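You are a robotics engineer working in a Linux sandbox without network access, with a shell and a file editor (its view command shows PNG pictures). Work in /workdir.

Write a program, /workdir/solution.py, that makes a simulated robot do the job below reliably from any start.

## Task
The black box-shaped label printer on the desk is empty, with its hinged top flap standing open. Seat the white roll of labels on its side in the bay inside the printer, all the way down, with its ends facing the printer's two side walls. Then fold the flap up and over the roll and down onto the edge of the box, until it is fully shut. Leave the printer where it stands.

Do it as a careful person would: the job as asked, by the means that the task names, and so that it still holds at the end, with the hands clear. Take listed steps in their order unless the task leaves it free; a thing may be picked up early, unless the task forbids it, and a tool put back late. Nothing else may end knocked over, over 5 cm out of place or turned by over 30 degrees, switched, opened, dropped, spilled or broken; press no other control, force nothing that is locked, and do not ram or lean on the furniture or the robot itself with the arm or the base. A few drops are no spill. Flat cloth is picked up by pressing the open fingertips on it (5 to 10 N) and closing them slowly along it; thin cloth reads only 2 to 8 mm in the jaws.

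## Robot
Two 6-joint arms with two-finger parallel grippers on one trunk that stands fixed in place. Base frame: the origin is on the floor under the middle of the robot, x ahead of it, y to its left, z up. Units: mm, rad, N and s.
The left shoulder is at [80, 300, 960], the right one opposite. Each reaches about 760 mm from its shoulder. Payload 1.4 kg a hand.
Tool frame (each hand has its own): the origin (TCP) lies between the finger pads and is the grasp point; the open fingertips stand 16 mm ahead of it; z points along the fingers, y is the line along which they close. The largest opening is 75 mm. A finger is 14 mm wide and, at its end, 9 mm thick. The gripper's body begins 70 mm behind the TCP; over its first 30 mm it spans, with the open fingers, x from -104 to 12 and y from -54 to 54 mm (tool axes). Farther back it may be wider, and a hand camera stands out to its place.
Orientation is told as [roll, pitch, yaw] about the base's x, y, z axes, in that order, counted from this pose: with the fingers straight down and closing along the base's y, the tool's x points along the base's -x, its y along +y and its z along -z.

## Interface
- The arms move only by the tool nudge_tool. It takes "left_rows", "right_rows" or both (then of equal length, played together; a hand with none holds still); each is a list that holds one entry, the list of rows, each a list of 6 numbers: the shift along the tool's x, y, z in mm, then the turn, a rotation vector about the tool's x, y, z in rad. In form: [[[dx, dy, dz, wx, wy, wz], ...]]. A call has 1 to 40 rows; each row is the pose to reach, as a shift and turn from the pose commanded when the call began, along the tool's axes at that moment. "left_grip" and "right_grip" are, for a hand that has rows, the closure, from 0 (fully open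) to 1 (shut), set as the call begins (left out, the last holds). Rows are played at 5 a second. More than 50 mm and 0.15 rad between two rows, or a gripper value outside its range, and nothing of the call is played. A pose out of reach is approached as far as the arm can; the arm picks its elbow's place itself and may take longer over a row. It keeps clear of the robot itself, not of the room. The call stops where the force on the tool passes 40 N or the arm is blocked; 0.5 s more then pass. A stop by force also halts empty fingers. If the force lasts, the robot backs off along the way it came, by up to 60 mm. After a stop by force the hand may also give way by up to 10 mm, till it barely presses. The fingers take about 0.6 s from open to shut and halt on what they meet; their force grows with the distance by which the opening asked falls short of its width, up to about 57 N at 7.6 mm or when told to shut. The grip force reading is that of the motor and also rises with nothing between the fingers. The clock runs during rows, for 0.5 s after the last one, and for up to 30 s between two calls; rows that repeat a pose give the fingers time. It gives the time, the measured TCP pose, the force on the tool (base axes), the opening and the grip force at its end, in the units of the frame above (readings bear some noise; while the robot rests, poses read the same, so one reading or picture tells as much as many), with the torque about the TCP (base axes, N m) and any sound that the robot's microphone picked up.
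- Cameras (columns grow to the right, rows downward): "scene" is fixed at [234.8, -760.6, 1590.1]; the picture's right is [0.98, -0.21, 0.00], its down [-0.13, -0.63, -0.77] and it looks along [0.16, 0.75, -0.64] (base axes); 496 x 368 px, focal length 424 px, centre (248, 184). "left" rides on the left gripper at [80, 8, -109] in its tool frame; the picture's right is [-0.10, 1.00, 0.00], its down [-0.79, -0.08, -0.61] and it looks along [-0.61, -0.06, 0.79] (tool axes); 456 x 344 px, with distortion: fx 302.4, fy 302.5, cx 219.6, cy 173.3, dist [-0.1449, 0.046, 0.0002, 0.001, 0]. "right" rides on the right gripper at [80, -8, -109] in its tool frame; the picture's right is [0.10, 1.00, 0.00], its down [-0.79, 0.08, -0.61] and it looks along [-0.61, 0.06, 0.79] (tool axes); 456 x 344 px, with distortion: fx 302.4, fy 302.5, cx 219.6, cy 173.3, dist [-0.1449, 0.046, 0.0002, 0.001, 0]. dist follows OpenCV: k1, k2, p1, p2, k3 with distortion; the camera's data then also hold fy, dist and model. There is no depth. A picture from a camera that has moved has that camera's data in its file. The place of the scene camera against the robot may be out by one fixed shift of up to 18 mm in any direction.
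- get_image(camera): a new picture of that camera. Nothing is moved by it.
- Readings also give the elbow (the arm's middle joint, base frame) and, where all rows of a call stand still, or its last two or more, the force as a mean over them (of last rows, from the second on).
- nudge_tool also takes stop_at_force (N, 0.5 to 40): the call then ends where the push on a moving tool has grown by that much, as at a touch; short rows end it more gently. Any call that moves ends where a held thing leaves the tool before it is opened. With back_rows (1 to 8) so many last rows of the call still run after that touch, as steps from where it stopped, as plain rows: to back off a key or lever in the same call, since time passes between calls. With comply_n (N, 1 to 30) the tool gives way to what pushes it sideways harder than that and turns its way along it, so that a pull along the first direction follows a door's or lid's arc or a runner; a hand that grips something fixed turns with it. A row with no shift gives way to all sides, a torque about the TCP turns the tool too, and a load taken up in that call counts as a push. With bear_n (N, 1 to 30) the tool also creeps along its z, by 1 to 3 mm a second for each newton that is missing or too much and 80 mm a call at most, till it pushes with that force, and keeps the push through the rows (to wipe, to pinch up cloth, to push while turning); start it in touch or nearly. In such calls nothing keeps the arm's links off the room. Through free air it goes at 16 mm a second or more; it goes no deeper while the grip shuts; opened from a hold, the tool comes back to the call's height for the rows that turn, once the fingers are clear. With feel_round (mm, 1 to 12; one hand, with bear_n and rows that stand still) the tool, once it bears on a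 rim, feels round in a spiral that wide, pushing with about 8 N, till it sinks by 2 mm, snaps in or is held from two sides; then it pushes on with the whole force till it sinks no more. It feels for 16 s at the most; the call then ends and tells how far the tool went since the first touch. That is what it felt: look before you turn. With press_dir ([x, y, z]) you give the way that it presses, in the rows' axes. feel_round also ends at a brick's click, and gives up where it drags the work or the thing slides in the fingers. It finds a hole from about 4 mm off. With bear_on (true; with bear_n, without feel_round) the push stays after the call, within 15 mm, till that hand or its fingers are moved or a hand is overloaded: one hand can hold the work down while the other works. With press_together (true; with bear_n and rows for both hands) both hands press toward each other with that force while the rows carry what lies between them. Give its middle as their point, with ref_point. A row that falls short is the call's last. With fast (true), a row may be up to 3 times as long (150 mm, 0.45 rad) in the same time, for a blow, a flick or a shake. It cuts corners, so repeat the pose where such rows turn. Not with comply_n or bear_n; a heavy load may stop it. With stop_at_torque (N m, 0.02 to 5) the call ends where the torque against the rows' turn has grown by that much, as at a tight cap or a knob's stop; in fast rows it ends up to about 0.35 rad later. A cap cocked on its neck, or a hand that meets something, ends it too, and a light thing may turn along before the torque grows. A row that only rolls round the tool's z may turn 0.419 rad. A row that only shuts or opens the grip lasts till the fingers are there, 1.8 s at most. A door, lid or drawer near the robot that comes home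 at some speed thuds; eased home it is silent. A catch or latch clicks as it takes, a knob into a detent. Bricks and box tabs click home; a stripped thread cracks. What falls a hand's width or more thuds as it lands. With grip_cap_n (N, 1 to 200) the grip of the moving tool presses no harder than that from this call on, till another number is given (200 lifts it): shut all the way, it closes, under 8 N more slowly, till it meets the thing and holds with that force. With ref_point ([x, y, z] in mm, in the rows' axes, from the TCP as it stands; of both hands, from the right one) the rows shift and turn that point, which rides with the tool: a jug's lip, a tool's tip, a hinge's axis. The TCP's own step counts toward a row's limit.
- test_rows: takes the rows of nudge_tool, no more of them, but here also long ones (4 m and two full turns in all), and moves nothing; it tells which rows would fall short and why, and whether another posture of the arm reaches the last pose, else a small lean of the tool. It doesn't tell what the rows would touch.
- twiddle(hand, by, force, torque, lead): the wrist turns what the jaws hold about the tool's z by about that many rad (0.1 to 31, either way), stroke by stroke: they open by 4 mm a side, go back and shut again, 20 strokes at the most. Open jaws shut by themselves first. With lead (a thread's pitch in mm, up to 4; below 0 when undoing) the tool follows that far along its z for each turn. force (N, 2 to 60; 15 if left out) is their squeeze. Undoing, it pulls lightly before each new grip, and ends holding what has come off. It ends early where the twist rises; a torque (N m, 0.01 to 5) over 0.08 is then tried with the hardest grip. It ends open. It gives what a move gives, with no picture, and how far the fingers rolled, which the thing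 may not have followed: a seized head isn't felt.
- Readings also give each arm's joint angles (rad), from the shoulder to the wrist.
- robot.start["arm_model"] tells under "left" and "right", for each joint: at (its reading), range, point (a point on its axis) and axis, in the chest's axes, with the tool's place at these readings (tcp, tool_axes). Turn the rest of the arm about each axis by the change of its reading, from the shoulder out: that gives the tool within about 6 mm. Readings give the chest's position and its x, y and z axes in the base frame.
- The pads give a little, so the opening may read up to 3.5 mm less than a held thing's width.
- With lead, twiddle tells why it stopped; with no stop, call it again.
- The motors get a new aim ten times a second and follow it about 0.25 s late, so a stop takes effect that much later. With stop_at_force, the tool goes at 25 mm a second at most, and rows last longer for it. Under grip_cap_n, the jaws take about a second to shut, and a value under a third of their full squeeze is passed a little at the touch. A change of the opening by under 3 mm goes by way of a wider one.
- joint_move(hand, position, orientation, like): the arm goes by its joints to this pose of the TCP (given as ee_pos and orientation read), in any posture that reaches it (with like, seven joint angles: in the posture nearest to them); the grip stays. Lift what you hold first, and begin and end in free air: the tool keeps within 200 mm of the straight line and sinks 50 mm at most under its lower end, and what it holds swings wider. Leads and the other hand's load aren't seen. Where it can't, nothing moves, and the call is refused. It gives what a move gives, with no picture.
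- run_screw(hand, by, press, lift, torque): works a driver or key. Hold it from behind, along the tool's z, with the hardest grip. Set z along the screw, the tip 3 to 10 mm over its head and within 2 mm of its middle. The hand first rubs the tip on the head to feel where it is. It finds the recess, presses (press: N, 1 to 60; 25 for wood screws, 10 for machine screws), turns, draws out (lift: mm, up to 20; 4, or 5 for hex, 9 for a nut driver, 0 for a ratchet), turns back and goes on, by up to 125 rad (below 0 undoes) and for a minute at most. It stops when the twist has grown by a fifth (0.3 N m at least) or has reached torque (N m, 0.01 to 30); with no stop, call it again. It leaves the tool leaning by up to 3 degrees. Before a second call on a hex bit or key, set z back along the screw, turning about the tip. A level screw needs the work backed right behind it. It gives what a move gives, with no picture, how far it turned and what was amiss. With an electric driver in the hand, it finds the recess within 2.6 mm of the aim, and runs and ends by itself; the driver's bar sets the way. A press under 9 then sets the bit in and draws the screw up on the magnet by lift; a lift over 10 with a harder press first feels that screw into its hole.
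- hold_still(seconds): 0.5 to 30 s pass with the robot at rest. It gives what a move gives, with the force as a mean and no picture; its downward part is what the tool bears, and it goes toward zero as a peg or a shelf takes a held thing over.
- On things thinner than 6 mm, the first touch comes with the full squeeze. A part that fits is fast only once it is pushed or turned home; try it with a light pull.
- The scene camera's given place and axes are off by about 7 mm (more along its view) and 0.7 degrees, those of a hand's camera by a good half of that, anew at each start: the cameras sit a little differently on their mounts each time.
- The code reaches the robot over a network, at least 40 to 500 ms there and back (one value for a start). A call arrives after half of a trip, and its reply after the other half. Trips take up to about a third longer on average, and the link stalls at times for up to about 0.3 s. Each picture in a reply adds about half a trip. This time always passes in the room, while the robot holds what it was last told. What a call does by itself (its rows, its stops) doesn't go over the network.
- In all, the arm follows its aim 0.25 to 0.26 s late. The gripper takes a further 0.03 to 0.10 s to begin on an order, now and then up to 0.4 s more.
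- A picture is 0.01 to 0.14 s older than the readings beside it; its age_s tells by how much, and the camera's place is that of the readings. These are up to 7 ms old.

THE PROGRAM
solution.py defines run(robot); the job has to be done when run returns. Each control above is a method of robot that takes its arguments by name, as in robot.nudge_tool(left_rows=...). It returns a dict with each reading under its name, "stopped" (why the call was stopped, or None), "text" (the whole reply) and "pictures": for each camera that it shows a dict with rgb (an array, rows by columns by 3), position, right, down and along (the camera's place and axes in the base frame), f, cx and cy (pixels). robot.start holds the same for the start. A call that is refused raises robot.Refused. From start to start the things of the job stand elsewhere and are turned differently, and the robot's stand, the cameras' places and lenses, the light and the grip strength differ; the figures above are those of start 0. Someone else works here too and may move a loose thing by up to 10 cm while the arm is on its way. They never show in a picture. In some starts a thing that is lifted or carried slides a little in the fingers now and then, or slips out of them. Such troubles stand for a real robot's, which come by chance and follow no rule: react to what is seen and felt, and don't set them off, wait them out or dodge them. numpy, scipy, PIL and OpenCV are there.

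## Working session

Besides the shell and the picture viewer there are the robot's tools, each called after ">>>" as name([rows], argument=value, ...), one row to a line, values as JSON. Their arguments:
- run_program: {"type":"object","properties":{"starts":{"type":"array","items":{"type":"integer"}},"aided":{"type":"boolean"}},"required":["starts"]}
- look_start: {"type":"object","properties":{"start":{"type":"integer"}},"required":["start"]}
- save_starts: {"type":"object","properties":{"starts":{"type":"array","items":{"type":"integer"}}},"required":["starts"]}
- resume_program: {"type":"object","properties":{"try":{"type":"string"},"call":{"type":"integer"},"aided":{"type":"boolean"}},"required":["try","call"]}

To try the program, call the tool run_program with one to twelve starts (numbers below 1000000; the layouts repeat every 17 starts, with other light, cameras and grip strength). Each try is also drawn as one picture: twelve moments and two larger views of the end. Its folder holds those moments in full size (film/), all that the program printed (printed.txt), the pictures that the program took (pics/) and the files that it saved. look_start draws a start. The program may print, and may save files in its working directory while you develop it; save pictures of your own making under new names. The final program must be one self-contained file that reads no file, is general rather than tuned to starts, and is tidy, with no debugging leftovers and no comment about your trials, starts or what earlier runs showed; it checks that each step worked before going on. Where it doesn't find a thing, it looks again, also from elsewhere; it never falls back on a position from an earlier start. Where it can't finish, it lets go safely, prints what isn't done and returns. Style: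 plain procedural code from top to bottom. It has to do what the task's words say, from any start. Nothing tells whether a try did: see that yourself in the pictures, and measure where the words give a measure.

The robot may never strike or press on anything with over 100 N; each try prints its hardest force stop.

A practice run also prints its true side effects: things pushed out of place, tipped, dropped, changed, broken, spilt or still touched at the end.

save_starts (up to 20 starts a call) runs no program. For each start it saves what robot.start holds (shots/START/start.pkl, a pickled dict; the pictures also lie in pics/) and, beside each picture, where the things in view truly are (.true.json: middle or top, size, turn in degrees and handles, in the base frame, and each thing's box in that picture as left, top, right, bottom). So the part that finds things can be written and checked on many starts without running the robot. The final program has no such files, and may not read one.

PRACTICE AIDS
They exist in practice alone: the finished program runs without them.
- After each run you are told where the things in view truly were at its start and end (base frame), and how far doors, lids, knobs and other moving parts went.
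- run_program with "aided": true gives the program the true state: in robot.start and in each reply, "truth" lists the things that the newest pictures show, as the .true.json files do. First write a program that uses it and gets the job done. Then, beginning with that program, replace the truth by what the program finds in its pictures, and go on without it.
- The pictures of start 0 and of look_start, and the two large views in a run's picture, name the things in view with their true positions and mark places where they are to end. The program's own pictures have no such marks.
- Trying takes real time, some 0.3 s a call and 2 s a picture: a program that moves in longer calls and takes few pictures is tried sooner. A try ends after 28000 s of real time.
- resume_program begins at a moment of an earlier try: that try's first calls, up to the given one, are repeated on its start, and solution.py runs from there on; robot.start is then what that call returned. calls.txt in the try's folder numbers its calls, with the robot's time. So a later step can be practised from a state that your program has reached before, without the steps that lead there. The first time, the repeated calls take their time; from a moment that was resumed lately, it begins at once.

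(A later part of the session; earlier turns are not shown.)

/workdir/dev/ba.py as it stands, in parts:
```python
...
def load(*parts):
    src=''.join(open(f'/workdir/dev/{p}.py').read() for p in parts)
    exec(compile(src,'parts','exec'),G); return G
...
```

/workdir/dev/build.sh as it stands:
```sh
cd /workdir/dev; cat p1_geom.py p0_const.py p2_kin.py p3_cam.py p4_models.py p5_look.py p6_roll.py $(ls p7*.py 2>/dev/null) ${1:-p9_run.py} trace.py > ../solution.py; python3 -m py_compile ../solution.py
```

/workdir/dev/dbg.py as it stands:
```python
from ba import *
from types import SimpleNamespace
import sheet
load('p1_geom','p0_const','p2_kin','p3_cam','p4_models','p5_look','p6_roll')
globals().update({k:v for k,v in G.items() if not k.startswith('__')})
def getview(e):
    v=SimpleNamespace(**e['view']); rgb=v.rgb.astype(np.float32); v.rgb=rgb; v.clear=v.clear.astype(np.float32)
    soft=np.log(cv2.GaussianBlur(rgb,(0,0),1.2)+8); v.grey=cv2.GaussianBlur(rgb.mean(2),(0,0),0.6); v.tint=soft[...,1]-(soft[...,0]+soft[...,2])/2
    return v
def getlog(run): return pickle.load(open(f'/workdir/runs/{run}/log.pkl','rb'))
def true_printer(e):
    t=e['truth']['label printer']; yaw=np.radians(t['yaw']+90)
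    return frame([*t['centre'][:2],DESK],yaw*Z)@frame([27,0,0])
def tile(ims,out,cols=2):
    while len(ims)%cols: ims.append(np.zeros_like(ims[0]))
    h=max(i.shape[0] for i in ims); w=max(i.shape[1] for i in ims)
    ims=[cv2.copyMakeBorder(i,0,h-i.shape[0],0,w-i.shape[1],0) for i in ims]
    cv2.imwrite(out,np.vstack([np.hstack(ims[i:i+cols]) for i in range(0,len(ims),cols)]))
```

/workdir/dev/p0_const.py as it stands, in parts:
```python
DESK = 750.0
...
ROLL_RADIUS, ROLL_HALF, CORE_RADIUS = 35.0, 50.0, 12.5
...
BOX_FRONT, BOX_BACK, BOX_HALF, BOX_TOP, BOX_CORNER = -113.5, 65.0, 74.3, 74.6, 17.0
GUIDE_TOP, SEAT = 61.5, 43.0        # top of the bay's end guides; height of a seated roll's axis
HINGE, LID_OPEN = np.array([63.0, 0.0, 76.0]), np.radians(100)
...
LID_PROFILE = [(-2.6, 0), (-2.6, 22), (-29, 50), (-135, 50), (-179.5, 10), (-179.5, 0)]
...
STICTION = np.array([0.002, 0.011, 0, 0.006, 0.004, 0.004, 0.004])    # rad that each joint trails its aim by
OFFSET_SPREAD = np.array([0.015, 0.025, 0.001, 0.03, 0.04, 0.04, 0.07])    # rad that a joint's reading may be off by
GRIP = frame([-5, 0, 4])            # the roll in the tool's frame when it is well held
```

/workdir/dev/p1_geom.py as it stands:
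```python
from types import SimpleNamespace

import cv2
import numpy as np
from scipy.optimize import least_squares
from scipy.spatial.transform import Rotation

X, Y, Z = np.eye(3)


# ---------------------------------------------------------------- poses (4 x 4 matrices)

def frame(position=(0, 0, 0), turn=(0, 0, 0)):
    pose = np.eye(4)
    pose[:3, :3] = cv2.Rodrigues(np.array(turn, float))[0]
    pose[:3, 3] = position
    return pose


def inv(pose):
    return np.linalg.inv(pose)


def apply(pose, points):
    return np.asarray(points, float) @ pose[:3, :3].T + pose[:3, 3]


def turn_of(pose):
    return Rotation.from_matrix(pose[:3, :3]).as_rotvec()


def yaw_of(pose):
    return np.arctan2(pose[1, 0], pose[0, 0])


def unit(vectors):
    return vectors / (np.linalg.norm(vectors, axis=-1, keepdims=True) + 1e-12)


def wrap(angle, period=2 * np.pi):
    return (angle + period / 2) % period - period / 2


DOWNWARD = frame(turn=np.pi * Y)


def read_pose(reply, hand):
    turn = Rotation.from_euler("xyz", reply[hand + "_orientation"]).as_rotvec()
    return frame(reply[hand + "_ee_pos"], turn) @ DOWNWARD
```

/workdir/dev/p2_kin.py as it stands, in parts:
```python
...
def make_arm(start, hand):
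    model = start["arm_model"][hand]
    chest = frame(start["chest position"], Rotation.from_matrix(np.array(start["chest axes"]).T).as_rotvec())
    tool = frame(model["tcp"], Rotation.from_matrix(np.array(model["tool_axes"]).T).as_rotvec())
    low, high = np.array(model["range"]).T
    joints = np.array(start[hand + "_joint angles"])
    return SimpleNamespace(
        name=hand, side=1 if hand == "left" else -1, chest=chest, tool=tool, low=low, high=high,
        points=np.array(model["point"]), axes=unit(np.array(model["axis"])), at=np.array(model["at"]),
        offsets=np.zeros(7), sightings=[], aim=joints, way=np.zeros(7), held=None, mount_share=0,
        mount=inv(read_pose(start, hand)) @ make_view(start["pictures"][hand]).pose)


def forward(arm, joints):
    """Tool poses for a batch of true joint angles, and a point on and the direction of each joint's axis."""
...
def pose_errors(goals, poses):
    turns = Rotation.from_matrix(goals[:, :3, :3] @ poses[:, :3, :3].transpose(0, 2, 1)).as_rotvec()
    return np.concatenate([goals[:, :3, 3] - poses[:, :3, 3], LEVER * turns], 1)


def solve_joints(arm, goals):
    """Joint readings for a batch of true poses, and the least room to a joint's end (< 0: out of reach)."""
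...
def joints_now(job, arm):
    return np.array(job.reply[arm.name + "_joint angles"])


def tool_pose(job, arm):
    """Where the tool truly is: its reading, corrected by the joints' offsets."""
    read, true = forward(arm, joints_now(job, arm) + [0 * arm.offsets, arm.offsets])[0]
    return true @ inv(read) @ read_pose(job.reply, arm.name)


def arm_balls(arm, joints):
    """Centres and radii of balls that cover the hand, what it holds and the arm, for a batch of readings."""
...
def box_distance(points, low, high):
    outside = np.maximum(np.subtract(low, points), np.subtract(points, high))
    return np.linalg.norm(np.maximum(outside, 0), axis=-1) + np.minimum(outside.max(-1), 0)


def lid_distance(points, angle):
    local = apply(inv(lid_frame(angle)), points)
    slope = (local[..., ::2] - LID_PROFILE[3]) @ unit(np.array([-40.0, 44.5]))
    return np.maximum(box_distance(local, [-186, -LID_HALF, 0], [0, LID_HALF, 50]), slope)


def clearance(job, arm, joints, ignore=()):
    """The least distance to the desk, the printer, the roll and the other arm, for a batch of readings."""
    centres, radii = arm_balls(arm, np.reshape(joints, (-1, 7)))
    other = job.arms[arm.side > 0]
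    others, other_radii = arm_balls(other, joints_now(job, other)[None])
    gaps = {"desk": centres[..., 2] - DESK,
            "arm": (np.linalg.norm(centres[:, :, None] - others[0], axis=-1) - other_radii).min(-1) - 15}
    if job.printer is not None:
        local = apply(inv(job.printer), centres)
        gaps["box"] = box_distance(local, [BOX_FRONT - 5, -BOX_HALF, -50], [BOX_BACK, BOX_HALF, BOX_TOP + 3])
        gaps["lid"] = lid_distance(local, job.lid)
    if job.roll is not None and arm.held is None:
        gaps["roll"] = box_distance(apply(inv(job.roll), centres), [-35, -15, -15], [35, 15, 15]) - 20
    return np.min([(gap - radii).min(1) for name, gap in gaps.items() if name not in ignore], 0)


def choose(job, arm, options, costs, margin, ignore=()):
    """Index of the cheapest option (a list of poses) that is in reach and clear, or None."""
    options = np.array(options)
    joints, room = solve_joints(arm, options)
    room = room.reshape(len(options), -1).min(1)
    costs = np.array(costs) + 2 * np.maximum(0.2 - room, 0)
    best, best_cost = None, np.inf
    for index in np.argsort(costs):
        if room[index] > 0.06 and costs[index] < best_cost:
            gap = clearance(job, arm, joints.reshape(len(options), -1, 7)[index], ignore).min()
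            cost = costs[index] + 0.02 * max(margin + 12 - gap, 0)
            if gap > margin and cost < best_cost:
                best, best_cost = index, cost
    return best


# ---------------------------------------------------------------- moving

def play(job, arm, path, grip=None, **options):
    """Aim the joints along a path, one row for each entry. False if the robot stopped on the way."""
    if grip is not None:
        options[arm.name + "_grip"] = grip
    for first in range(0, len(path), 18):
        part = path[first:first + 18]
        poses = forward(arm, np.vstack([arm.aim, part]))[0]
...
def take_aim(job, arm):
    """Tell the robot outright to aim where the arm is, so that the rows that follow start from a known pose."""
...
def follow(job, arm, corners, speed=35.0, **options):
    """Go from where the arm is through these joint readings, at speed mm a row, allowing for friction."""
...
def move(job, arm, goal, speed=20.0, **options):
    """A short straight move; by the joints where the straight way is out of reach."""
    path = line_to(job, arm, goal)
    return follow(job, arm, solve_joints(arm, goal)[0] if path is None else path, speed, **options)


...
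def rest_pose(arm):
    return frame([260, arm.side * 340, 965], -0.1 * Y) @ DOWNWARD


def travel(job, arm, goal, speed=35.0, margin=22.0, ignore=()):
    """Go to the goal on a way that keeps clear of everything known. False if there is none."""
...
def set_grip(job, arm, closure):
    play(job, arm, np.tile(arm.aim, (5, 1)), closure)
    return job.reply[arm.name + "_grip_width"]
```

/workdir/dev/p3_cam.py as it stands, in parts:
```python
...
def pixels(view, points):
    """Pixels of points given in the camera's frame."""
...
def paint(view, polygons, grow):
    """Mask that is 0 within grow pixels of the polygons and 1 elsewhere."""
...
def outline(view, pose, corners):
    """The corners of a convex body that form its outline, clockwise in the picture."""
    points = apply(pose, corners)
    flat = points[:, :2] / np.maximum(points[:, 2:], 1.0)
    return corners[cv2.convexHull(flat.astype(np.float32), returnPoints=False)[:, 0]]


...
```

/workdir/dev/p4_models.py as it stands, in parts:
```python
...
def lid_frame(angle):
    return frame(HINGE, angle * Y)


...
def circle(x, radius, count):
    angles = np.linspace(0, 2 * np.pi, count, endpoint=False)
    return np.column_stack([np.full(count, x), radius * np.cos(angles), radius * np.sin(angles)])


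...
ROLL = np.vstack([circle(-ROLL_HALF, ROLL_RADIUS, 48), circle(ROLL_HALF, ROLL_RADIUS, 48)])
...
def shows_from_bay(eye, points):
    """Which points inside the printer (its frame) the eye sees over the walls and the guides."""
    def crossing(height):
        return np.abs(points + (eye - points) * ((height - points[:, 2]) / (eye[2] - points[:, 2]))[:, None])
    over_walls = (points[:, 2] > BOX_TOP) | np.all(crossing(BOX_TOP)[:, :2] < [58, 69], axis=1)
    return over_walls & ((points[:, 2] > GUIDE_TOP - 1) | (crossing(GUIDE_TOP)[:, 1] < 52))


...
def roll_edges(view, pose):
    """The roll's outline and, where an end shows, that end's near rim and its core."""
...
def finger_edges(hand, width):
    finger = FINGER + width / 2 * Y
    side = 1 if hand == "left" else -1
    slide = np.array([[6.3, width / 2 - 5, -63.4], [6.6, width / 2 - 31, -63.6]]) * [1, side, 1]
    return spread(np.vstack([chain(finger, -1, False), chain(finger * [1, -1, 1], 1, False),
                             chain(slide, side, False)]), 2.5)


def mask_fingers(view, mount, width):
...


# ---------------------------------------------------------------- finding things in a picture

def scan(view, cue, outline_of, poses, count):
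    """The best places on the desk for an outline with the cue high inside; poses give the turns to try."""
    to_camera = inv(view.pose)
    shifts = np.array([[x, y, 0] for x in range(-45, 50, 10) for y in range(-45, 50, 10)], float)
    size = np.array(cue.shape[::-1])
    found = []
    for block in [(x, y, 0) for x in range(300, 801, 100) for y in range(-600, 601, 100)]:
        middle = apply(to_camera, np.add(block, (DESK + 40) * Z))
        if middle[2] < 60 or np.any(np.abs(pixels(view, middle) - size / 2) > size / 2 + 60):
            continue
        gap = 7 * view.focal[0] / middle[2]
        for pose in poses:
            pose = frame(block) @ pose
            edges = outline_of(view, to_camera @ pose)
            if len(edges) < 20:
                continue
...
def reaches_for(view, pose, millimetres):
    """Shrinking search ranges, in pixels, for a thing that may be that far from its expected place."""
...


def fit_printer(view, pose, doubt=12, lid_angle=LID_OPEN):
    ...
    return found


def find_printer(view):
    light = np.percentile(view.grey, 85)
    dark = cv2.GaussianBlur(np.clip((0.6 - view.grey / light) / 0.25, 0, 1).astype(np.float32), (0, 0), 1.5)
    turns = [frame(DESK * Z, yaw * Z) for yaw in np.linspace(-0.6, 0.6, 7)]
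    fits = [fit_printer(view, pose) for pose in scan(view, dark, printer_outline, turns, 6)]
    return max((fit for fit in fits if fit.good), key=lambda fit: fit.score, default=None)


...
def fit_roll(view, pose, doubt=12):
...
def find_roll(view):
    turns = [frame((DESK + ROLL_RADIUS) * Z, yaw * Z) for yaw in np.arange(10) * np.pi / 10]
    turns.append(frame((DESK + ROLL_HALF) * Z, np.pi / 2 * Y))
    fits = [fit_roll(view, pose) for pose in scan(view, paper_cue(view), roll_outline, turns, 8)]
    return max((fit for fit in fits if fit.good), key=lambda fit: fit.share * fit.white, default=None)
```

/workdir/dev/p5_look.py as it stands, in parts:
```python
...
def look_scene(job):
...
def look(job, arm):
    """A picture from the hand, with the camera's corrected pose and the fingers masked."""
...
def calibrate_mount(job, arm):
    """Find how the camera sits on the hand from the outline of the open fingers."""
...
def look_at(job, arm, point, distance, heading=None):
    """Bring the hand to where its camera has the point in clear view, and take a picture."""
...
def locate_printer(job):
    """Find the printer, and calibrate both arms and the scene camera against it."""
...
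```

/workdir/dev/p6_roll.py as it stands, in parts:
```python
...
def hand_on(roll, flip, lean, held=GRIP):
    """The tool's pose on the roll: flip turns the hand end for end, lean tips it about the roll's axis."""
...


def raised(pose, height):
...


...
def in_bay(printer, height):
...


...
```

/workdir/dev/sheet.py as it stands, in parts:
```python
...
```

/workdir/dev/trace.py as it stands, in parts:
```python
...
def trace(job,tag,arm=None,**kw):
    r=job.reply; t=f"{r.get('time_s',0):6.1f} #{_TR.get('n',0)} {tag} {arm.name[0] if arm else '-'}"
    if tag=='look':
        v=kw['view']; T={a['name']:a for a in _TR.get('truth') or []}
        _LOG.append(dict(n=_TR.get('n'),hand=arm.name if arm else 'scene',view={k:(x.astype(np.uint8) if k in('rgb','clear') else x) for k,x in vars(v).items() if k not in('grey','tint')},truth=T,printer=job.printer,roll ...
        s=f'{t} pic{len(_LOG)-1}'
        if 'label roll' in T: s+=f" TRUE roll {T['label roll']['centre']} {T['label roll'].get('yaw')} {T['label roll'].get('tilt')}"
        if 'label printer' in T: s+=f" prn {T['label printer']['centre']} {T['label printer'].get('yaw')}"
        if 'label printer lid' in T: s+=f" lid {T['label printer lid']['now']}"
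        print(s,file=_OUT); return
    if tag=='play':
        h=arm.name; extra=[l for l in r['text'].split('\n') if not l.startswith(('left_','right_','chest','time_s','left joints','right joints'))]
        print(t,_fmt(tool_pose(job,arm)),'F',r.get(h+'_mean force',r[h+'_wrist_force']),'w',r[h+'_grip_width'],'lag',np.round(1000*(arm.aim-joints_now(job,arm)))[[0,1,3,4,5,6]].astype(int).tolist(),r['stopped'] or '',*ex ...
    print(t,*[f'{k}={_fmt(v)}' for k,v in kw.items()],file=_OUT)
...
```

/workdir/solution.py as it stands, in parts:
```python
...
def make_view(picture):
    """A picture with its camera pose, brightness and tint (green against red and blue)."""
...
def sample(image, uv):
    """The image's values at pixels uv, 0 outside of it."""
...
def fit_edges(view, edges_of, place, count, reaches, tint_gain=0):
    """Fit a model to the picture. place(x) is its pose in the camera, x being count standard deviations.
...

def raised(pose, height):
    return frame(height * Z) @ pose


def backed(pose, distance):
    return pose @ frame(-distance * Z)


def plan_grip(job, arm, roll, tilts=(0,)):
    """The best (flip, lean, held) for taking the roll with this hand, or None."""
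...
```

View /tmp/a.png

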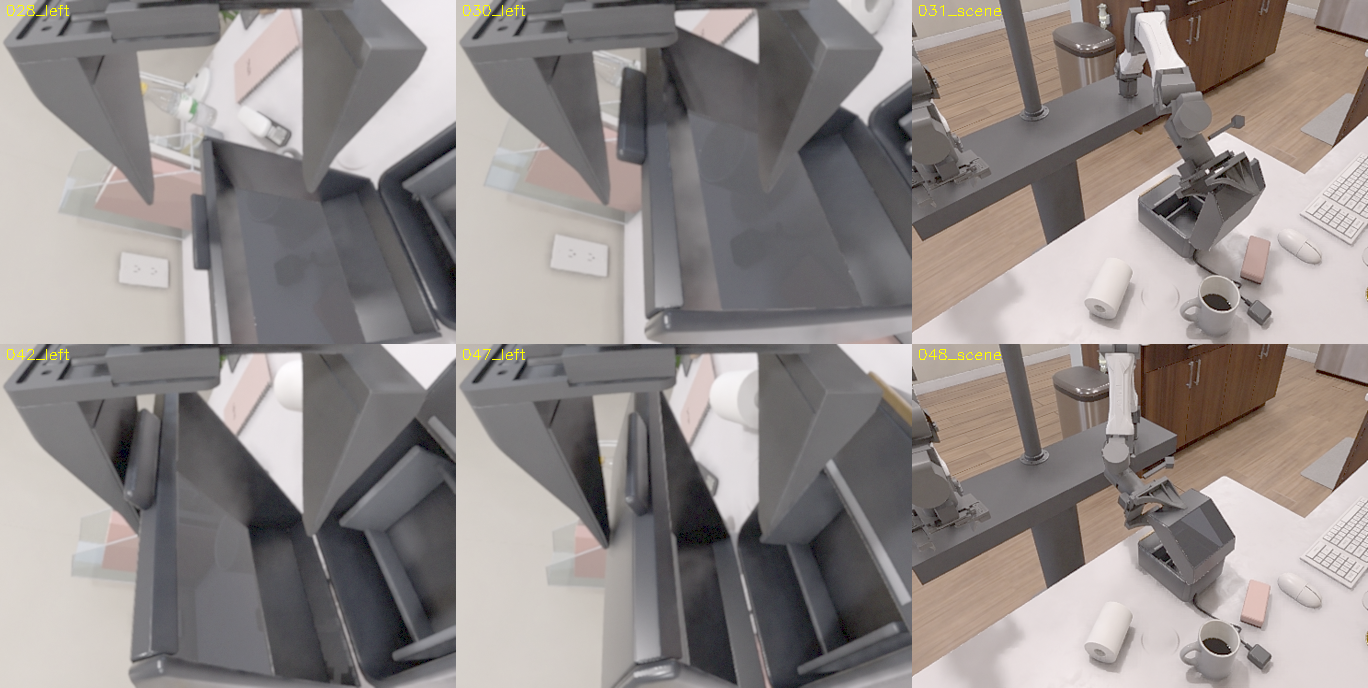

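```bash
cd /workdir/dev; cat > t1_run.py <<'EOF'

def fork(job, angle, lean, flip, point):
    edge = apply(lid_frame(angle), [-181, 0, 7])
    return job.printer @ frame(edge, -lean * Y) @ frame(turn=(0.5 + flip) * np.pi * Z) @ DOWNWARD @ frame([0, -point[0] * (1 - 2 * flip), -point[1]])

def poke(job, angle, lean, lift):
    spot = apply(lid_frame(angle), [-118, 0, 50 + lift])
    return job.printer @ frame(spot) @ frame(turn=-0.3 * Z) @ frame(turn=-lean * Y) @ DOWNWARD @ frame(-16 * Z)

def run(robot):
    job = SimpleNamespace(robot=robot, reply=robot.start, printer=None, lid=LID_OPEN, roll=None, roll_known=False,
                          scene_fix=np.eye(4), arms=[make_arm(robot.start, hand) for hand in ("left", "right")])
    for arm in job.arms:
        take_aim(job, arm)
        move(job, arm, raised(tool_pose(job, arm), 60))
        travel(job, arm, rest_pose(arm))
        calibrate_mount(job, arm)
    print(locate_printer(job))
    arm = job.arms[0]
    r = np.radians
    print(travel(job, arm, fork(job, r(100), r(55), 1, (-10, 60))))
    move(job, arm, fork(job, r(100), r(52), 1, (-15, -35)), 12)
    path = [fork(job, r(a), r(lean), 1, (-30, -30)) for a, lean in ((95, 52), (88, 52), (80, 55), (70, 60), (60, 65), (50, 68), (45, 70))]
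    follow(job, arm, solve_joints(arm, path)[0], 10)
    look(job, arm)
    move(job, arm, fork(job, r(45), r(70), 1, (-10, 45)), 12)
    look(job, arm)
    job.lid = r(45)
    job.reply = robot.hold_still(seconds=3)
    look_scene(job)
    print(travel(job, arm, poke(job, r(55), r(30), 10)))
    set_grip(job, arm, 1.0)
    look(job, arm)
    for a, lean in ((45, 27), (35, 23), (25, 19), (15, 15), (8, 12), (4, 10), (2, 10), (0, 10), (-2, 10), (-4, 10), (-7, 10)):
        move(job, arm, poke(job, r(a), r(lean), 0), 8)
        look(job, arm)
    move(job, arm, poke(job, 0, r(10), 40), 8)
    job.lid = 0
    set_grip(job, arm, 0.0)
    look(job, arm)
    look_at(job, arm, apply(job.printer, [-30, 0, 70]), 320)
    travel(job, arm, rest_pose(arm))
    look_at(job, job.arms[1], apply(job.printer, [-30, 0, 70]), 320)
    travel(job, job.arms[1], rest_pose(job.arms[1]))
    look_scene(job)
EOF
sh build.sh t1_run.py
```

```text
(no output)
```

>>> run_program(starts=[3], aided=true)

```text
start 3: the program ran to its end; ended at 105 s after 65 calls; force stops 0; side effects: none; picture: runs/008_start3/film.png
truly, at the start (base frame, mm): label roll middle [546.0, -181.0, 785.0], turned -61.0 degrees; label printer roll bay top [535.0, 80.0, 758.0], turned -90.0 degrees; label printer lid middle [643.0, 80.0, 906.0], turned to 100.0 degrees (shut 0.0, open 100.0); label printer middle [508.0, 80.0, 787.0], turned -90.0 degrees; middle desk drawer middle [500.0, 175.0, 654.0], slid to 0.0 (shut 0.0, open 320.0); right desk drawer middle [500.0, -454.0, 654.0], slid to 0.0 (shut 0.0, open 320.0); number pad clear key middle [724.0, 391.0, 761.0], slid to -0.0 (shut 0.0, open 2.0); number pad plus key middle [744.0, 362.0, 761.0], slid to -0.0 (shut 0.0,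 open 2.0); mouse middle [760.0, 240.0, 766.0], turned -90.0 degrees; number pad dot key middle [744.0, 381.0, 761.0], slid to -0.0 (shut 0.0, open 2.0); whiteboard eraser middle [710.0, 125.0, 764.0], turned -66.0 degrees; stapler arm middle [766.0, -261.0, 791.0], turned to -0.0 degrees (shut 0.0, open 9.0); right arrow key middle [724.0, 456.0, 761.0], slid to -0.0 (shut 0.0, open 2.0); notebook middle [720.0, -460.0, 756.0], turned -99.0 degrees; number pad zero key middle [744.0, 410.0, 761.0], slid to -0.0 (shut 0.0, open 2.0); down arrow key middle [724.0, 476.0, 761.0], slid to -0.0 (shut 0.0, open 2.0)
truly, at the end (base frame, mm): label roll middle [546.0, -181.0, 785.0], turned -61.0 degrees; label printer lid middle [512.0, 80.0, 857.0], turned to -0.0 degrees (shut 0.0, open 100.0); label feed button middle [418.0, 52.0, 790.0], slid to -0.0 (shut 0.0, open 2.0); label printer middle [508.0, 80.0, 787.0], turned -90.0 degrees; right desk drawer middle [500.0, -454.0, 654.0], slid to 0.0 (shut 0.0, open 320.0); middle desk drawer middle [500.0, 175.0, 654.0], slid to 0.0 (shut 0.0, open 320.0)
truly, parts that move: label printer lid turns from 0 (shut) to 100 (open) degrees: 100 at the start, -0 to 100 on the way, -0 at the end; middle desk drawer slides from 0 (shut) to 320 (open) mm: 0 at the start, 0 to 0 on the way, 0 at the end; right desk drawer slides from 0 (shut) to 320 (open) mm: 0 at the start, 0 to 0 on the way, 0 at the end; number pad clear key slides from 0 (shut) to 2 (open) mm: -0 at the start, -0 to -0 on the way, -0 at the end; number pad plus key slides from 0 (shut) to 2 (open) mm: -0 at the start, -0 to -0 on the way, -0 at the end; number pad dot key slides from 0 (shut) to 2 (open) mm: -0 at the start, -0 to -0 on the way, -0 at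 the end; stapler arm turns from 0 (shut) to 9 (open) degrees: -0 at the start, -0 to -0 on the way, -0 at the end; right arrow key slides from 0 (shut) to 2 (open) mm: -0 at the start, -0 to -0 on the way, -0 at the end
True
True
True
```

```bash
cd /workdir/runs/008_start3; cut -c1-240 trace.txt | sed 's/TRUE roll[^p]*//' | tail -n +29; ls pics | grep png | tail -7
```

```text
  39.0 #21 play l (578.5 78.3 1025.1 yaw 90.3 up -0.0) F [-4.56, 3.56, -1.25] w 75.2 lag [2, 8, -1, -10, -11, -7] 
  41.9 #22 play l (650.4 80.5 970.8 yaw 89.9 up -0.2) F [-6.2, 3.4, -1.9] w 75.2 lag [-5, 20, -27, 22, -9, -4] 
  46.3 #23 play l (500.2 79.5 935.4 yaw 91.1 up -0.6) F [1.2, -0.4, 5.1] w 75.2 lag [4, 23, 18, 6, -12, 0] 
  47.4 #24 play l (495.8 79.8 932.6 yaw 90.9 up -0.8) F [0.1, -0.6, 4.0] w 75.2 lag [4, 28, 12, 10, -9, 2] 
  47.4 #25 look l pic5 prn [508.0, 80.0, 787.0] -90.0 lid 47.5
  50.5 #26 play l (424.2 79.1 953.8 yaw 89.6 up 0.8) F [2.2, -2.6, -1.4] w 75.2 lag [1, -10, 9, -2, 9, 0] 
  50.5 #27 look l pic6 prn [508.0, 80.0, 787.0] -90.0 lid 42.2
  54.6 #29 look - pic7 prn [508.0, 80.0, 787.0] -90.0 lid 42.2
  59.5 #30 play l (463.0 77.1 1056.2 yaw 153.3 up -31.6) F [-7.1, 4.2, -5.4] w 75.2 lag [-1, 9, -3, 0, -1, 4] 
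  61.7 #31 play l (569.0 85.0 969.2 yaw 162.8 up -30.1) F [-6.4, 2.0, -1.9] w 75.2 lag [-3, 22, -25, 3, -4, -6] 
  63.9 #32 play l (569.5 85.3 969.3 yaw 162.5 up -30.2) F [-5.46, 1.99, -1.54] w 0.0 lag [-3, 22, -25, 5, -4, 1] 
  63.9 #33 look l pic8 prn [508.0, 80.0, 787.0] -90.0 lid 42.2
  66.3 #34 play l (540.5 83.9 959.3 yaw 163.5 up -27.0) F [-10.3, 5.3, -5.2] w 0.0 lag [4, -5, -3, 0, -1, 4] 
  66.3 #35 look l pic9 prn [508.0, 80.0, 787.0] -90.0 lid 39.7
  68.5 #36 play l (520.5 82.8 949.4 yaw 163.3 up -23.1) F [-0.6, 1.0, -0.7] w 0.0 lag [3, -3, -8, 10, -2, 0] 
  68.5 #37 look l pic10 prn [508.0, 80.0, 787.0] -90.0 lid 30.0
  70.7 #38 play l (504.0 82.6 935.9 yaw 163.0 up -19.1) F [3.3, -1.9, 2.7] w 0.0 lag [3, 22, -13, 15, -3, 3] 
  70.7 #39 look l pic11 prn [508.0, 80.0, 787.0] -90.0 lid 20.7
  73.2 #40 play l (490.2 81.8 920.8 yaw 162.9 up -14.6) F [-1.2, 1.5, 0.3] w 0.0 lag [3, 10, 12, -3, -4, 5]  heard: click
  73.2 #41 look l pic12 prn [508.0, 80.0, 787.0] -90.0 lid -0.0
  75.4 #42 play l (478.9 83.6 903.5 yaw 163.0 up -11.4) F [-8.7, 5.6, -2.5] w 0.0 lag [3, 11, -7, 1, -4, 8] 
  75.4 #43 look l pic13 prn [508.0, 80.0, 787.0] -90.0 lid -0.0
  77.0 #44 play l (480.7 79.6 903.1 yaw 163.5 up -11.1) F [-4.9, 2.7, -1.1] w 0.0 lag [3, 16, -17, 11, -3, 1] 
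  77.0 #45 look l pic14 prn [508.0, 80.0, 787.0] -90.0 lid -0.0
  79.0 #46 play l (477.0 80.7 897.1 yaw 163.2 up -10.3) F [8.4, -3.7, 2.6] w 0.0 lag [1, -9, 6, -1, -3, -10] 
  79.0 #47 look l pic15 prn [508.0, 80.0, 787.0] -90.0 lid -0.0
  80.6 #48 play l (476.7 81.0 896.7 yaw 163.2 up -11.1) F [3.4, -2.1, 1.8] w 0.0 lag [0, 1, 9, 6, -4, -9] 
  80.6 #49 look l pic16 prn [508.0, 80.0, 787.0] -90.0 lid -0.0
  82.6 #50 play l (476.2 80.5 896.4 yaw 163.2 up -11.5) F [4.9, -2.4, 4.2] w 0.0 lag [1, 13, 23, 6, -3, 0] 
  82.6 #51 look l pic17 prn [508.0, 80.0, 787.0] -90.0 lid -0.0
  84.6 #52 play l (475.7 80.1 895.1 yaw 163.2 up -11.5) F [5.1, -2.5, 11.1] w 0.0 lag [3, 44, 53, -6, -3, 2] 
  84.6 #53 look l pic18 prn [508.0, 80.0, 787.0] -90.0 lid -0.0
  86.7 #54 play l (475.3 80.1 894.3 yaw 163.3 up -13.2) F [3.3, -1.5, 16.5] w 0.0 lag [7, 86, 47, 13, -2, 4] 
  86.7 #55 look l pic19 prn [508.0, 80.0, 787.0] -90.0 lid -0.0
  89.3 #56 play l (460.0 87.3 899.5 yaw 162.7 up -3.9) F [-6.4, 4.2, -0.9] w 0.0 lag [3, 8, -4, 3, -2, 0] 
  91.5 #57 play l (459.2 86.6 900.2 yaw 162.4 up -3.6) F [-3.34, 2.3, -0.77] w 75.0 lag [1, 3, 5, -6, 2, 0] 
  91.5 #58 look l pic20 prn [508.0, 80.0, 787.0] -90.0 lid -0.0
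  93.9 #59 play l (430.8 126.4 988.6 yaw 154.0 up -8.6) F [3.7, -3.1, 1.6] w 75.0 lag [-6, -22, 22, -6, -8, -9] 
  93.9 #60 look l pic21 prn [508.0, 80.0, 787.0] -90.0 lid -0.0
  97.2 #61 play l (259.6 339.3 963.0 yaw 179.9 up -6.3) F [2.9, 0.6, -0.1] w 75.0 lag [-7, -10, 5, 7, -5, -8] 
 100.9 #62 play r (420.4 6.6 967.5 yaw -139.6 up -16.7) F [-8.9, -8.3, -4.6] w 75.2 lag [2, 2, 4, -3, -3, -10] 
 100.9 #63 look r pic22 prn [508.0, 80.0, 787.0] -90.0 lid -0.0
 104.8 #64 play r (258.8 -340.8 965.4 yaw -179.5 up -6.5) F [2.7, 2.3, 2.0] w 75.2 lag [0, -2, 3, 7, -3, 0] 
 104.8 #65 look - pic23 prn [508.0, 80.0, 787.0] -90.0 lid -0.0
063_left.png
065_left.png
068_left.png
071_left.png
074_left.png
078_right.png
080_scene.png
```

```bash
cd /workdir
cat > /tmp/a.py <<'EOF'
import sys,json,time; sys.path.insert(0,'/workdir/dev')
from dbg import *
s=pickle.load(open('/workdir/shots/3/start.pkl','rb'))
arm=make_arm(s,'left')
leans=np.arange(-0.1,0.6,0.02)
for bx,by in ((485,180),(485,80),(535,80),(585,180),(585,130),(585,80)):
  for flip in (0,1):
    P=frame([bx,by,DESK]); row=[]
    for h in (128,102,80,54):
        poses=[hand_on(in_bay(P,h),flip,-l) for l in leans]
        j,room=solve_joints(arm,poses); ok=leans[room>0.06]
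        row.append(f'{h}:{ok.min():.2f}..{ok.max():.2f}' if len(ok) else f'{h}:none')
    print(bx,by,flip,*row)
for n in range(17):
    import glob
    T={}
    for f in glob.glob(f'/workdir/shots/{n}/pics/*.true.json'):
        d=json.load(open(f)); d=d if isinstance(d,list) else d.get('things',d)
        for a in d: T[a['name']]=a
    r=T.get('label roll'); p=T.get('label printer'); m=T.get('mug')
    print(n,r and r['centre'][:2],r and r['yaw'],p and p['centre'][:2],m and r and np.round(np.linalg.norm(np.subtract(m['centre'],r['centre']))))
L=getlog('006_start3')
for i in (26,27,28,29,30,31):
    e=L[i]; v=getview(e)
    pose=inv(e['mount'])@e['held']; v.clear*=paint(v,[pixels(v,apply(pose,outline(v,pose,ROLL)))],3)
    v.doubt=(2,.008); t=time.time(); out=[]
    for dv in (-12,-8,-4,0,4,8,12):
        f=fit_printer(v,e['printer']@frame([0,dv,0]),5); rel=inv(f.world)@v.pivot@e['held']
        out.append(f'{f.share:.2f}/{f.score:.0f}:{rel[1,3]:.1f}')
    print(i,e['truth']['label roll']['centre'],*out,round(time.time()-t,2))
EOF
python3 /tmp/a.py
```

```text
485 180 0 128:-0.10..0.58 102:-0.10..0.58 80:-0.10..0.58 54:-0.10..0.58
485 180 1 128:-0.10..0.58 102:-0.10..0.58 80:-0.10..0.58 54:-0.10..0.58
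485 80 0 128:-0.10..0.58 102:-0.10..0.58 80:-0.10..0.58 54:-0.10..0.58
485 80 1 128:0.00..0.58 102:-0.04..0.58 80:-0.08..0.58 54:-0.10..0.58
535 80 0 128:0.04..0.58 102:0.00..0.58 80:-0.04..0.58 54:-0.06..0.58
535 80 1 128:0.16..0.58 102:0.12..0.58 80:0.10..0.58 54:0.06..0.58
585 180 0 128:0.10..0.58 102:0.06..0.58 80:0.04..0.58 54:0.02..0.58
585 180 1 128:0.18..0.58 102:0.14..0.58 80:0.12..0.58 54:0.10..0.58
585 130 0 128:0.14..0.58 102:0.10..0.58 80:0.08..0.58 54:0.06..0.58
585 130 1 128:0.24..0.58 102:0.22..0.58 80:0.18..0.58 54:0.16..0.58
585 80 0 128:0.20..0.58 102:0.16..0.58 80:0.14..0.58 54:0.12..0.58
585 80 1 128:0.34..0.58 102:0.30..0.58 80:0.28..0.58 54:0.26..0.58
0 [493.0, -307.0] 100.0 [508.0, 80.0] None
1 [431.0, -152.0] 135.0 [508.0, 130.0] 318.0
2 [423.0, -141.0] -161.0 [508.0, 180.0] None
3 [546.0, -181.0] -61.0 [508.0, 80.0] None
4 [601.0, -143.0] 117.0 [558.0, 130.0] None
5 [450.0, -151.0] -17.0 [458.0, 180.0] None
6 [493.0, -19.0] -43.0 [558.0, 180.0] None
7 [437.0, -133.0] -127.0 [508.0, 130.0] 305.0
8 [492.0, -188.0] 88.0 [508.0, 130.0] 283.0
9 [566.0, -41.0] -156.0 [558.0, 130.0] None
10 [421.0, -234.0] -157.0 [508.0, 80.0] None
11 [470.0, -133.0] 146.0 [558.0, 130.0] None
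12 [438.0, -136.0] 79.0 [508.0, 180.0] 327.0
13 [446.0, -205.0] 28.0 [458.0, 130.0] 291.0
14 [455.0, -95.0] 40.0 [558.0, 130.0] None
15 [430.0, -148.0] -107.0 [508.0, 130.0] None
16 [390.0, -136.0] -83.0 [508.0, 180.0] 370.0
26 [539.0, 85.0, 876.0] 0.61/93:15.7 0.69/125:6.9 0.69/124:6.9 0.68/124:6.7 0.48/95:0.4 0.42/84:-4.4 0.40/80:-8.6 0.27
27 [535.0, 82.0, 874.0] 0.51/93:10.0 0.66/130:2.0 0.66/129:2.0 0.49/101:-2.9 0.45/90:-5.5 0.43/83:-12.9 0.43/83:-13.2 0.19
28 [536.0, 85.0, 854.0] 0.44/68:13.8 0.58/97:6.0 0.58/98:4.6 0.42/71:-0.0 0.39/66:-2.0 0.40/64:-9.5 0.40/65:-9.6 0.21
29 [534.0, 85.0, 847.0] 0.43/63:13.9 0.55/88:5.7 0.60/95:5.0 0.41/66:0.2 0.39/61:-2.2 0.40/59:-9.0 0.40/59:-9.1 0.21
30 [543.0, 82.0, 841.0] 0.41/59:10.6 0.57/86:2.6 0.56/82:2.5 0.43/60:-2.9 0.41/57:-5.0 0.45/58:-9.3 0.48/73:-13.2 0.2
31 [529.0, 84.0, 807.0] 0.43/54:11.9 0.57/69:4.7 0.56/68:4.8 0.40/44:-0.1 0.48/53:-3.6 0.48/65:-10.0 0.45/62:-11.9 0.23
```

```bash
cd /workdir/dev; python3 - <<'EOF'
s=open('p2_kin.py').read()
head=s[:s.index('def clearance(')]
head=head.replace("offsets=np.zeros(7), sightings=[], aim=joints, way=np.zeros(7), held=None, mount_share=0,",
 "offsets=np.zeros(7), sightings=[], aim=joints, way=np.zeros(7), astray=True, held=None, mount_share=0,")
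tail='''def clearance(job, arm, joints, ignore=()):
    """The least distance to the desk, the printer, the roll and the other arm, for a batch of readings."""
    centres, radii = arm_balls(arm, np.reshape(joints, (-1, 7)))
    other = job.arms[arm.side > 0]
    others, other_radii = arm_balls(other, joints_now(job, other)[None])
    gaps = {"desk": centres[..., 2] - DESK,
            "arm": (np.linalg.norm(centres[:, :, None] - others[0], axis=-1) - other_radii).min(-1) - 15}
    if job.printer is not None:
        local = apply(inv(job.printer), centres)
        box = box_distance(local, [BOX_FRONT - 5, -BOX_HALF, -50], [BOX_BACK, BOX_HALF, BOX_TOP + 3])
        gaps["box"] = np.maximum(box, -box_distance(local, [-62, -53, 0], [60, 53, 200]))
        gaps["lid"] = lid_distance(local, job.lid)
    if job.roll is not None and arm.held is None:
        gaps["roll"] = box_distance(apply(inv(job.roll), centres), [-35, -15, -15], [35, 15, 15]) - 20
    return np.min([(gap - radii).min(1) for name, gap in gaps.items() if name not in ignore], 0)


def choose(job, arm, options, costs, margin, ignore=(), near=None):
    """Index of the cheapest option (a list of poses) that is in reach and clear, or None."""
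    options = np.array(options)
    joints, room = solve_joints(arm, options)
    joints, room = joints.reshape(len(options), -1, 7), room.reshape(len(options), -1).min(1)
    far = np.abs(joints[:, 0] - (joints_now(job, arm) if near is None else near)).max(1)
    costs = np.array(costs) + 2 * np.maximum(0.2 - room, 0) + 0.05 * far
    best, best_cost = None, np.inf
    for index in np.argsort(costs):
        if room[index] > 0.06 and costs[index] < best_cost:
            gap = clearance(job, arm, joints[index], ignore).min()
            cost = costs[index] + 0.02 * max(margin + 12 - gap, 0)
            if gap > margin and cost < best_cost:
                best, best_cost = index, cost
    return best


# ---------------------------------------------------------------- moving

def play(job, arm, path, grip=None):
    """Aim the joints along a path, one row for each entry. False if the robot stopped on the way."""
    closure = {} if grip is None else {arm.name + "_grip": grip}
    for first in range(0, len(path), 24):
        part = path[first:first + 24]
        poses = forward(arm, np.vstack([arm.aim, part]))[0]
        rows = [np.append(step[:3, 3], turn_of(step)).tolist() for step in inv(poses[0]) @ poses[1:]]
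        job.reply = job.robot.nudge_tool(**{arm.name + "_rows": [rows]}, **closure)
        arm.aim = part[-1]
        trace(job, "play", arm)
        if job.reply["stopped"] or "short by" in job.reply["text"]:
            arm.aim, arm.way, arm.astray = joints_now(job, arm), np.zeros(7), True
            return False
    return True


def take_aim(job, arm):
    """Tell the robot outright to aim where the arm is, so that later rows begin at a known pose."""
    joints = within_range(arm, joints_now(job, arm))
    pose = forward(arm, joints)[0][0]
    orientation = Rotation.from_matrix((pose @ DOWNWARD)[:3, :3]).as_euler("xyz")
    try:
        job.reply = job.robot.joint_move(hand=arm.name, position=pose[:3, 3].tolist(),
                                         orientation=orientation.tolist(), like=joints.tolist())
    except job.robot.Refused:
        return
    arm.aim, arm.way, arm.astray = joints, np.zeros(7), bool(job.reply["stopped"])
    trace(job, "play", arm)


def within_range(arm, joints):
    return np.clip(joints, arm.low + 0.015, arm.high - 0.015) * (arm.high > arm.low)


def strain(job, arm):
    """How far the tool is from where it is aimed, in mm."""
    poses = forward(arm, [arm.aim, joints_now(job, arm)])[0]
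    return np.linalg.norm(poses[0, :3, 3] - poses[1, :3, 3])


def follow(job, arm, corners, speed, afresh=False):
    """Go through these joint readings at speed mm a row, allowing for friction.

    The aim keeps the lead that it has over the joints, unless the move begins afresh."""
    afresh = afresh or strain(job, arm) > 22
    start = arm.aim if afresh else joints_now(job, arm)
    corners = np.vstack([start, corners])
    dense = np.vstack([start] + [np.linspace(a, b, 6)[1:] for a, b in zip(corners, corners[1:])])
    poses = forward(arm, dense)[0]
    steps = pose_errors(poses[1:], poses[:-1])
    steps = np.maximum(np.linalg.norm(steps[:, :3], axis=1), 1.7 * np.linalg.norm(steps[:, 3:], axis=1))
    length = np.append(0, np.cumsum(steps + 1e-6))
    count = int(np.ceil(length[-1] / speed))
    pace = np.cumsum([0.5, *np.ones(count - 1), 0.5] if count > 1 else [1.0])
    path = np.array([np.interp(pace / pace[-1] * length[-1], length, angles) for angles in dense.T]).T
    lead = arm.aim - start - (0 if afresh else arm.way * STICTION)
    last, rows = start, []
    for joints in path:
        arm.way, last = np.where(np.abs(joints - last) > 0.0012, np.sign(joints - last), arm.way), joints
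        rows.append(within_range(arm, joints + lead + arm.way * STICTION))
    return play(job, arm, np.array(rows + rows[-1:]))


def line_to(job, arm, goal):
    """Joint readings along the straight way to the goal, or None if part of it is out of reach."""
    start = tool_pose(job, arm)
    shift, turn = goal[:3, 3] - start[:3, 3], turn_of(goal @ inv(start))
    count = int(max(np.linalg.norm(shift) / 15, np.linalg.norm(turn) / 0.08)) + 1
    poses = [frame(start[:3, 3] + part * shift, part * turn) @ frame(turn=turn_of(start))
             for part in np.linspace(0, 1, count + 1)[1:]]
    joints, room = solve_joints(arm, poses)
    return joints if room.min() > 0 else None


def leaned(arm, pose, lean):
    """The pose tipped about the TCP so that the fingers point further away from the shoulder."""
    outward = unit((pose[:3, 3] - apply(arm.chest, arm.points[0])) * [1, 1, 0])
    return frame(pose[:3, 3], lean * np.cross(outward, Z)) @ frame(turn=turn_of(pose))


def move(job, arm, goal, speed=20.0, afresh=False):
    """A short straight move. Where the goal is out of reach, the hand leans as much as it must."""
    path = line_to(job, arm, goal)
    if path is None:
        joints, room = solve_joints(arm, [leaned(arm, goal, lean) for lean in np.arange(0, 0.4, 0.03)])
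        path = joints[np.argmax(np.minimum(room, 0.02))]
    return follow(job, arm, path, speed, afresh)


def settle(job, arm, goal, within):
    """Move to the goal and correct for what the joints fall short by."""
    for _ in range(4):
        error = pose_errors(goal[None], tool_pose(job, arm)[None])[0]
        if np.linalg.norm(error * [1, 1, 0.5, 0.4, 0.4, 0.4]) < within:
            break
        if not move(job, arm, goal):
            return False
    return True


def travel(job, arm, goal, margin=22.0):
    """Take the empty hand to the goal on a way that keeps clear of everything known. False if there is none."""
    if arm.astray:
        take_aim(job, arm)
    now, start = joints_now(job, arm), tool_pose(job, arm)
    (end,), room = solve_joints(arm, goal)
    if room[0] <= 0:
        return False
    ways = [line_to(job, arm, goal), np.linspace(now, end, 25)]
    for up, back in ((30, 0), (50, 50), (90, 0), (90, 100), (140, 170)):
        vias = solve_joints(arm, [frame([-back, 0, up]) @ pose for pose in (start, goal)])[0]
        ways.append(np.vstack([np.linspace(now, vias[0], 8), np.linspace(*vias, 20), np.linspace(vias[1], end, 8)]))
    needed = min(margin, clearance(job, arm, [now, end]).min() - 3)
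    for way in ways:
        if way is not None and clearance(job, arm, way).min() > needed:
            return follow(job, arm, way, 35, afresh=True)
    return False


def rest(job, arm):
    """Bring the hand back toward the robot, out of the way."""
    goal = frame([260, arm.side * 340, 965], -0.1 * Y) @ DOWNWARD
    if np.linalg.norm(tool_pose(job, arm)[:3, 3] - goal[:3, 3]) < 25 or travel(job, arm, goal):
        return True
    return move(job, arm, frame([-30, 0, 50]) @ tool_pose(job, arm), 12, afresh=True) and travel(job, arm, goal, 8)


def carry(job, arm, goal):
    """Take what the hand holds straight across to the goal, no higher than what lies between asks for."""
    if arm.astray:
        take_aim(job, arm)
    now, start = joints_now(job, arm), tool_pose(job, arm)
    end = solve_joints(arm, goal)[0][0]
    parts, lifts, leans = np.linspace(0, 1, 15), np.arange(0, 170, 15), np.arange(0, 0.7, 0.1)
    poses = forward(arm, now + np.outer(np.minimum(1.5 * parts, 1), end - now) + arm.offsets)[0]
    poses[:, :3, 3] = start[:3, 3] + np.outer(parts, goal[:3, 3] - start[:3, 3])
    poses[:, 2, 3] = min(start[2, 3], goal[2, 3])
    joints, room = solve_joints(arm, [leaned(arm, raised(pose, lift), lean)
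                                      for pose in poses for lift in lifts for lean in leans])
    joints, room = joints.reshape(len(parts), len(lifts), -1, 7), room.reshape(len(parts), len(lifts), -1)
    joints = np.take_along_axis(joints, np.argmax(room > 0.05, 2)[..., None, None], 2)[:, :, 0]
    needed = min(16, clearance(job, arm, [now, end]).min() - 3)
    free = (clearance(job, arm, joints).reshape(len(parts), -1) > needed) & (room.max(2) > 0.05)
    lowest = np.argmax(free, 1)
    lowest[0], lowest[-1] = np.round((np.array([start[2, 3], goal[2, 3]]) - poses[0, 2, 3]) / lifts[1])
    levels = [min(max(lowest - 3 * np.maximum(np.abs(np.arange(len(parts)) - at) - 1, 0)), len(lifts) - 1)
              for at in range(len(parts))]
    way = [now] + [joints[at, levels[at]] for at in range(1, len(parts) - 1)] + [end]
    dense = np.vstack([np.linspace(a, b, 4) for a, b in zip(way, way[1:])])
    trace(job, "carry", arm, levels=levels, needed=needed, gap=clearance(job, arm, dense).min())
    return clearance(job, arm, dense).min() > needed - 8 and follow(job, arm, way[1:], 22)


def set_grip(job, arm, closure):
    play(job, arm, np.tile(arm.aim, (5, 1)), closure)
'''
open('p2_kin.py','w').write(head+tail)

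s=open('p1_geom.py').read()
s=s.replace('''DOWNWARD = frame''','''def raised(pose, height):
    return frame(height * Z) @ pose


def backed(pose, distance):
    return pose @ frame(-distance * Z)


DOWNWARD = frame''')
open('p1_geom.py','w').write(s)

s=open('p4_models.py').read()
s=s.replace('''def scan(view, cue, outline_of, poses, count):
    """The best places on the desk for an outline with the cue high inside; poses give the turns to try."""''','''def scan(view, cue, outline_of, poses, count, blocks=DESK_BLOCKS):
    """The best places for an outline with the cue high inside; poses give the heights and turns to try."""''')
s=s.replace("    for block in [(x, y, 0) for x in range(300, 801, 100) for y in range(-600, 601, 100)]:\n","    for block in blocks:\n")
s=s.replace('''# ---------------------------------------------------------------- finding things in a picture
''','''# ---------------------------------------------------------------- finding things in a picture

DESK_BLOCKS = [(x, y, 0) for x in range(300, 801, 100) for y in range(-600, 601, 100)]

''')
s=s.replace('''def find_printer(view):''','''def refit_printer(view, pose, lid_angle=LID_OPEN):
    """The best of several fits begun to either side, since the bay's parallel edges look alike."""
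    shifts = [(0, y, 0) for y in (0, -4, 4, -8, 8, -13, 13)] + [(-6, 0, 0), (6, 0, 0)]
    return max((fit_printer(view, pose @ frame(shift), 5, lid_angle) for shift in shifts), key=lambda fit: fit.share)


def find_printer(view):''')
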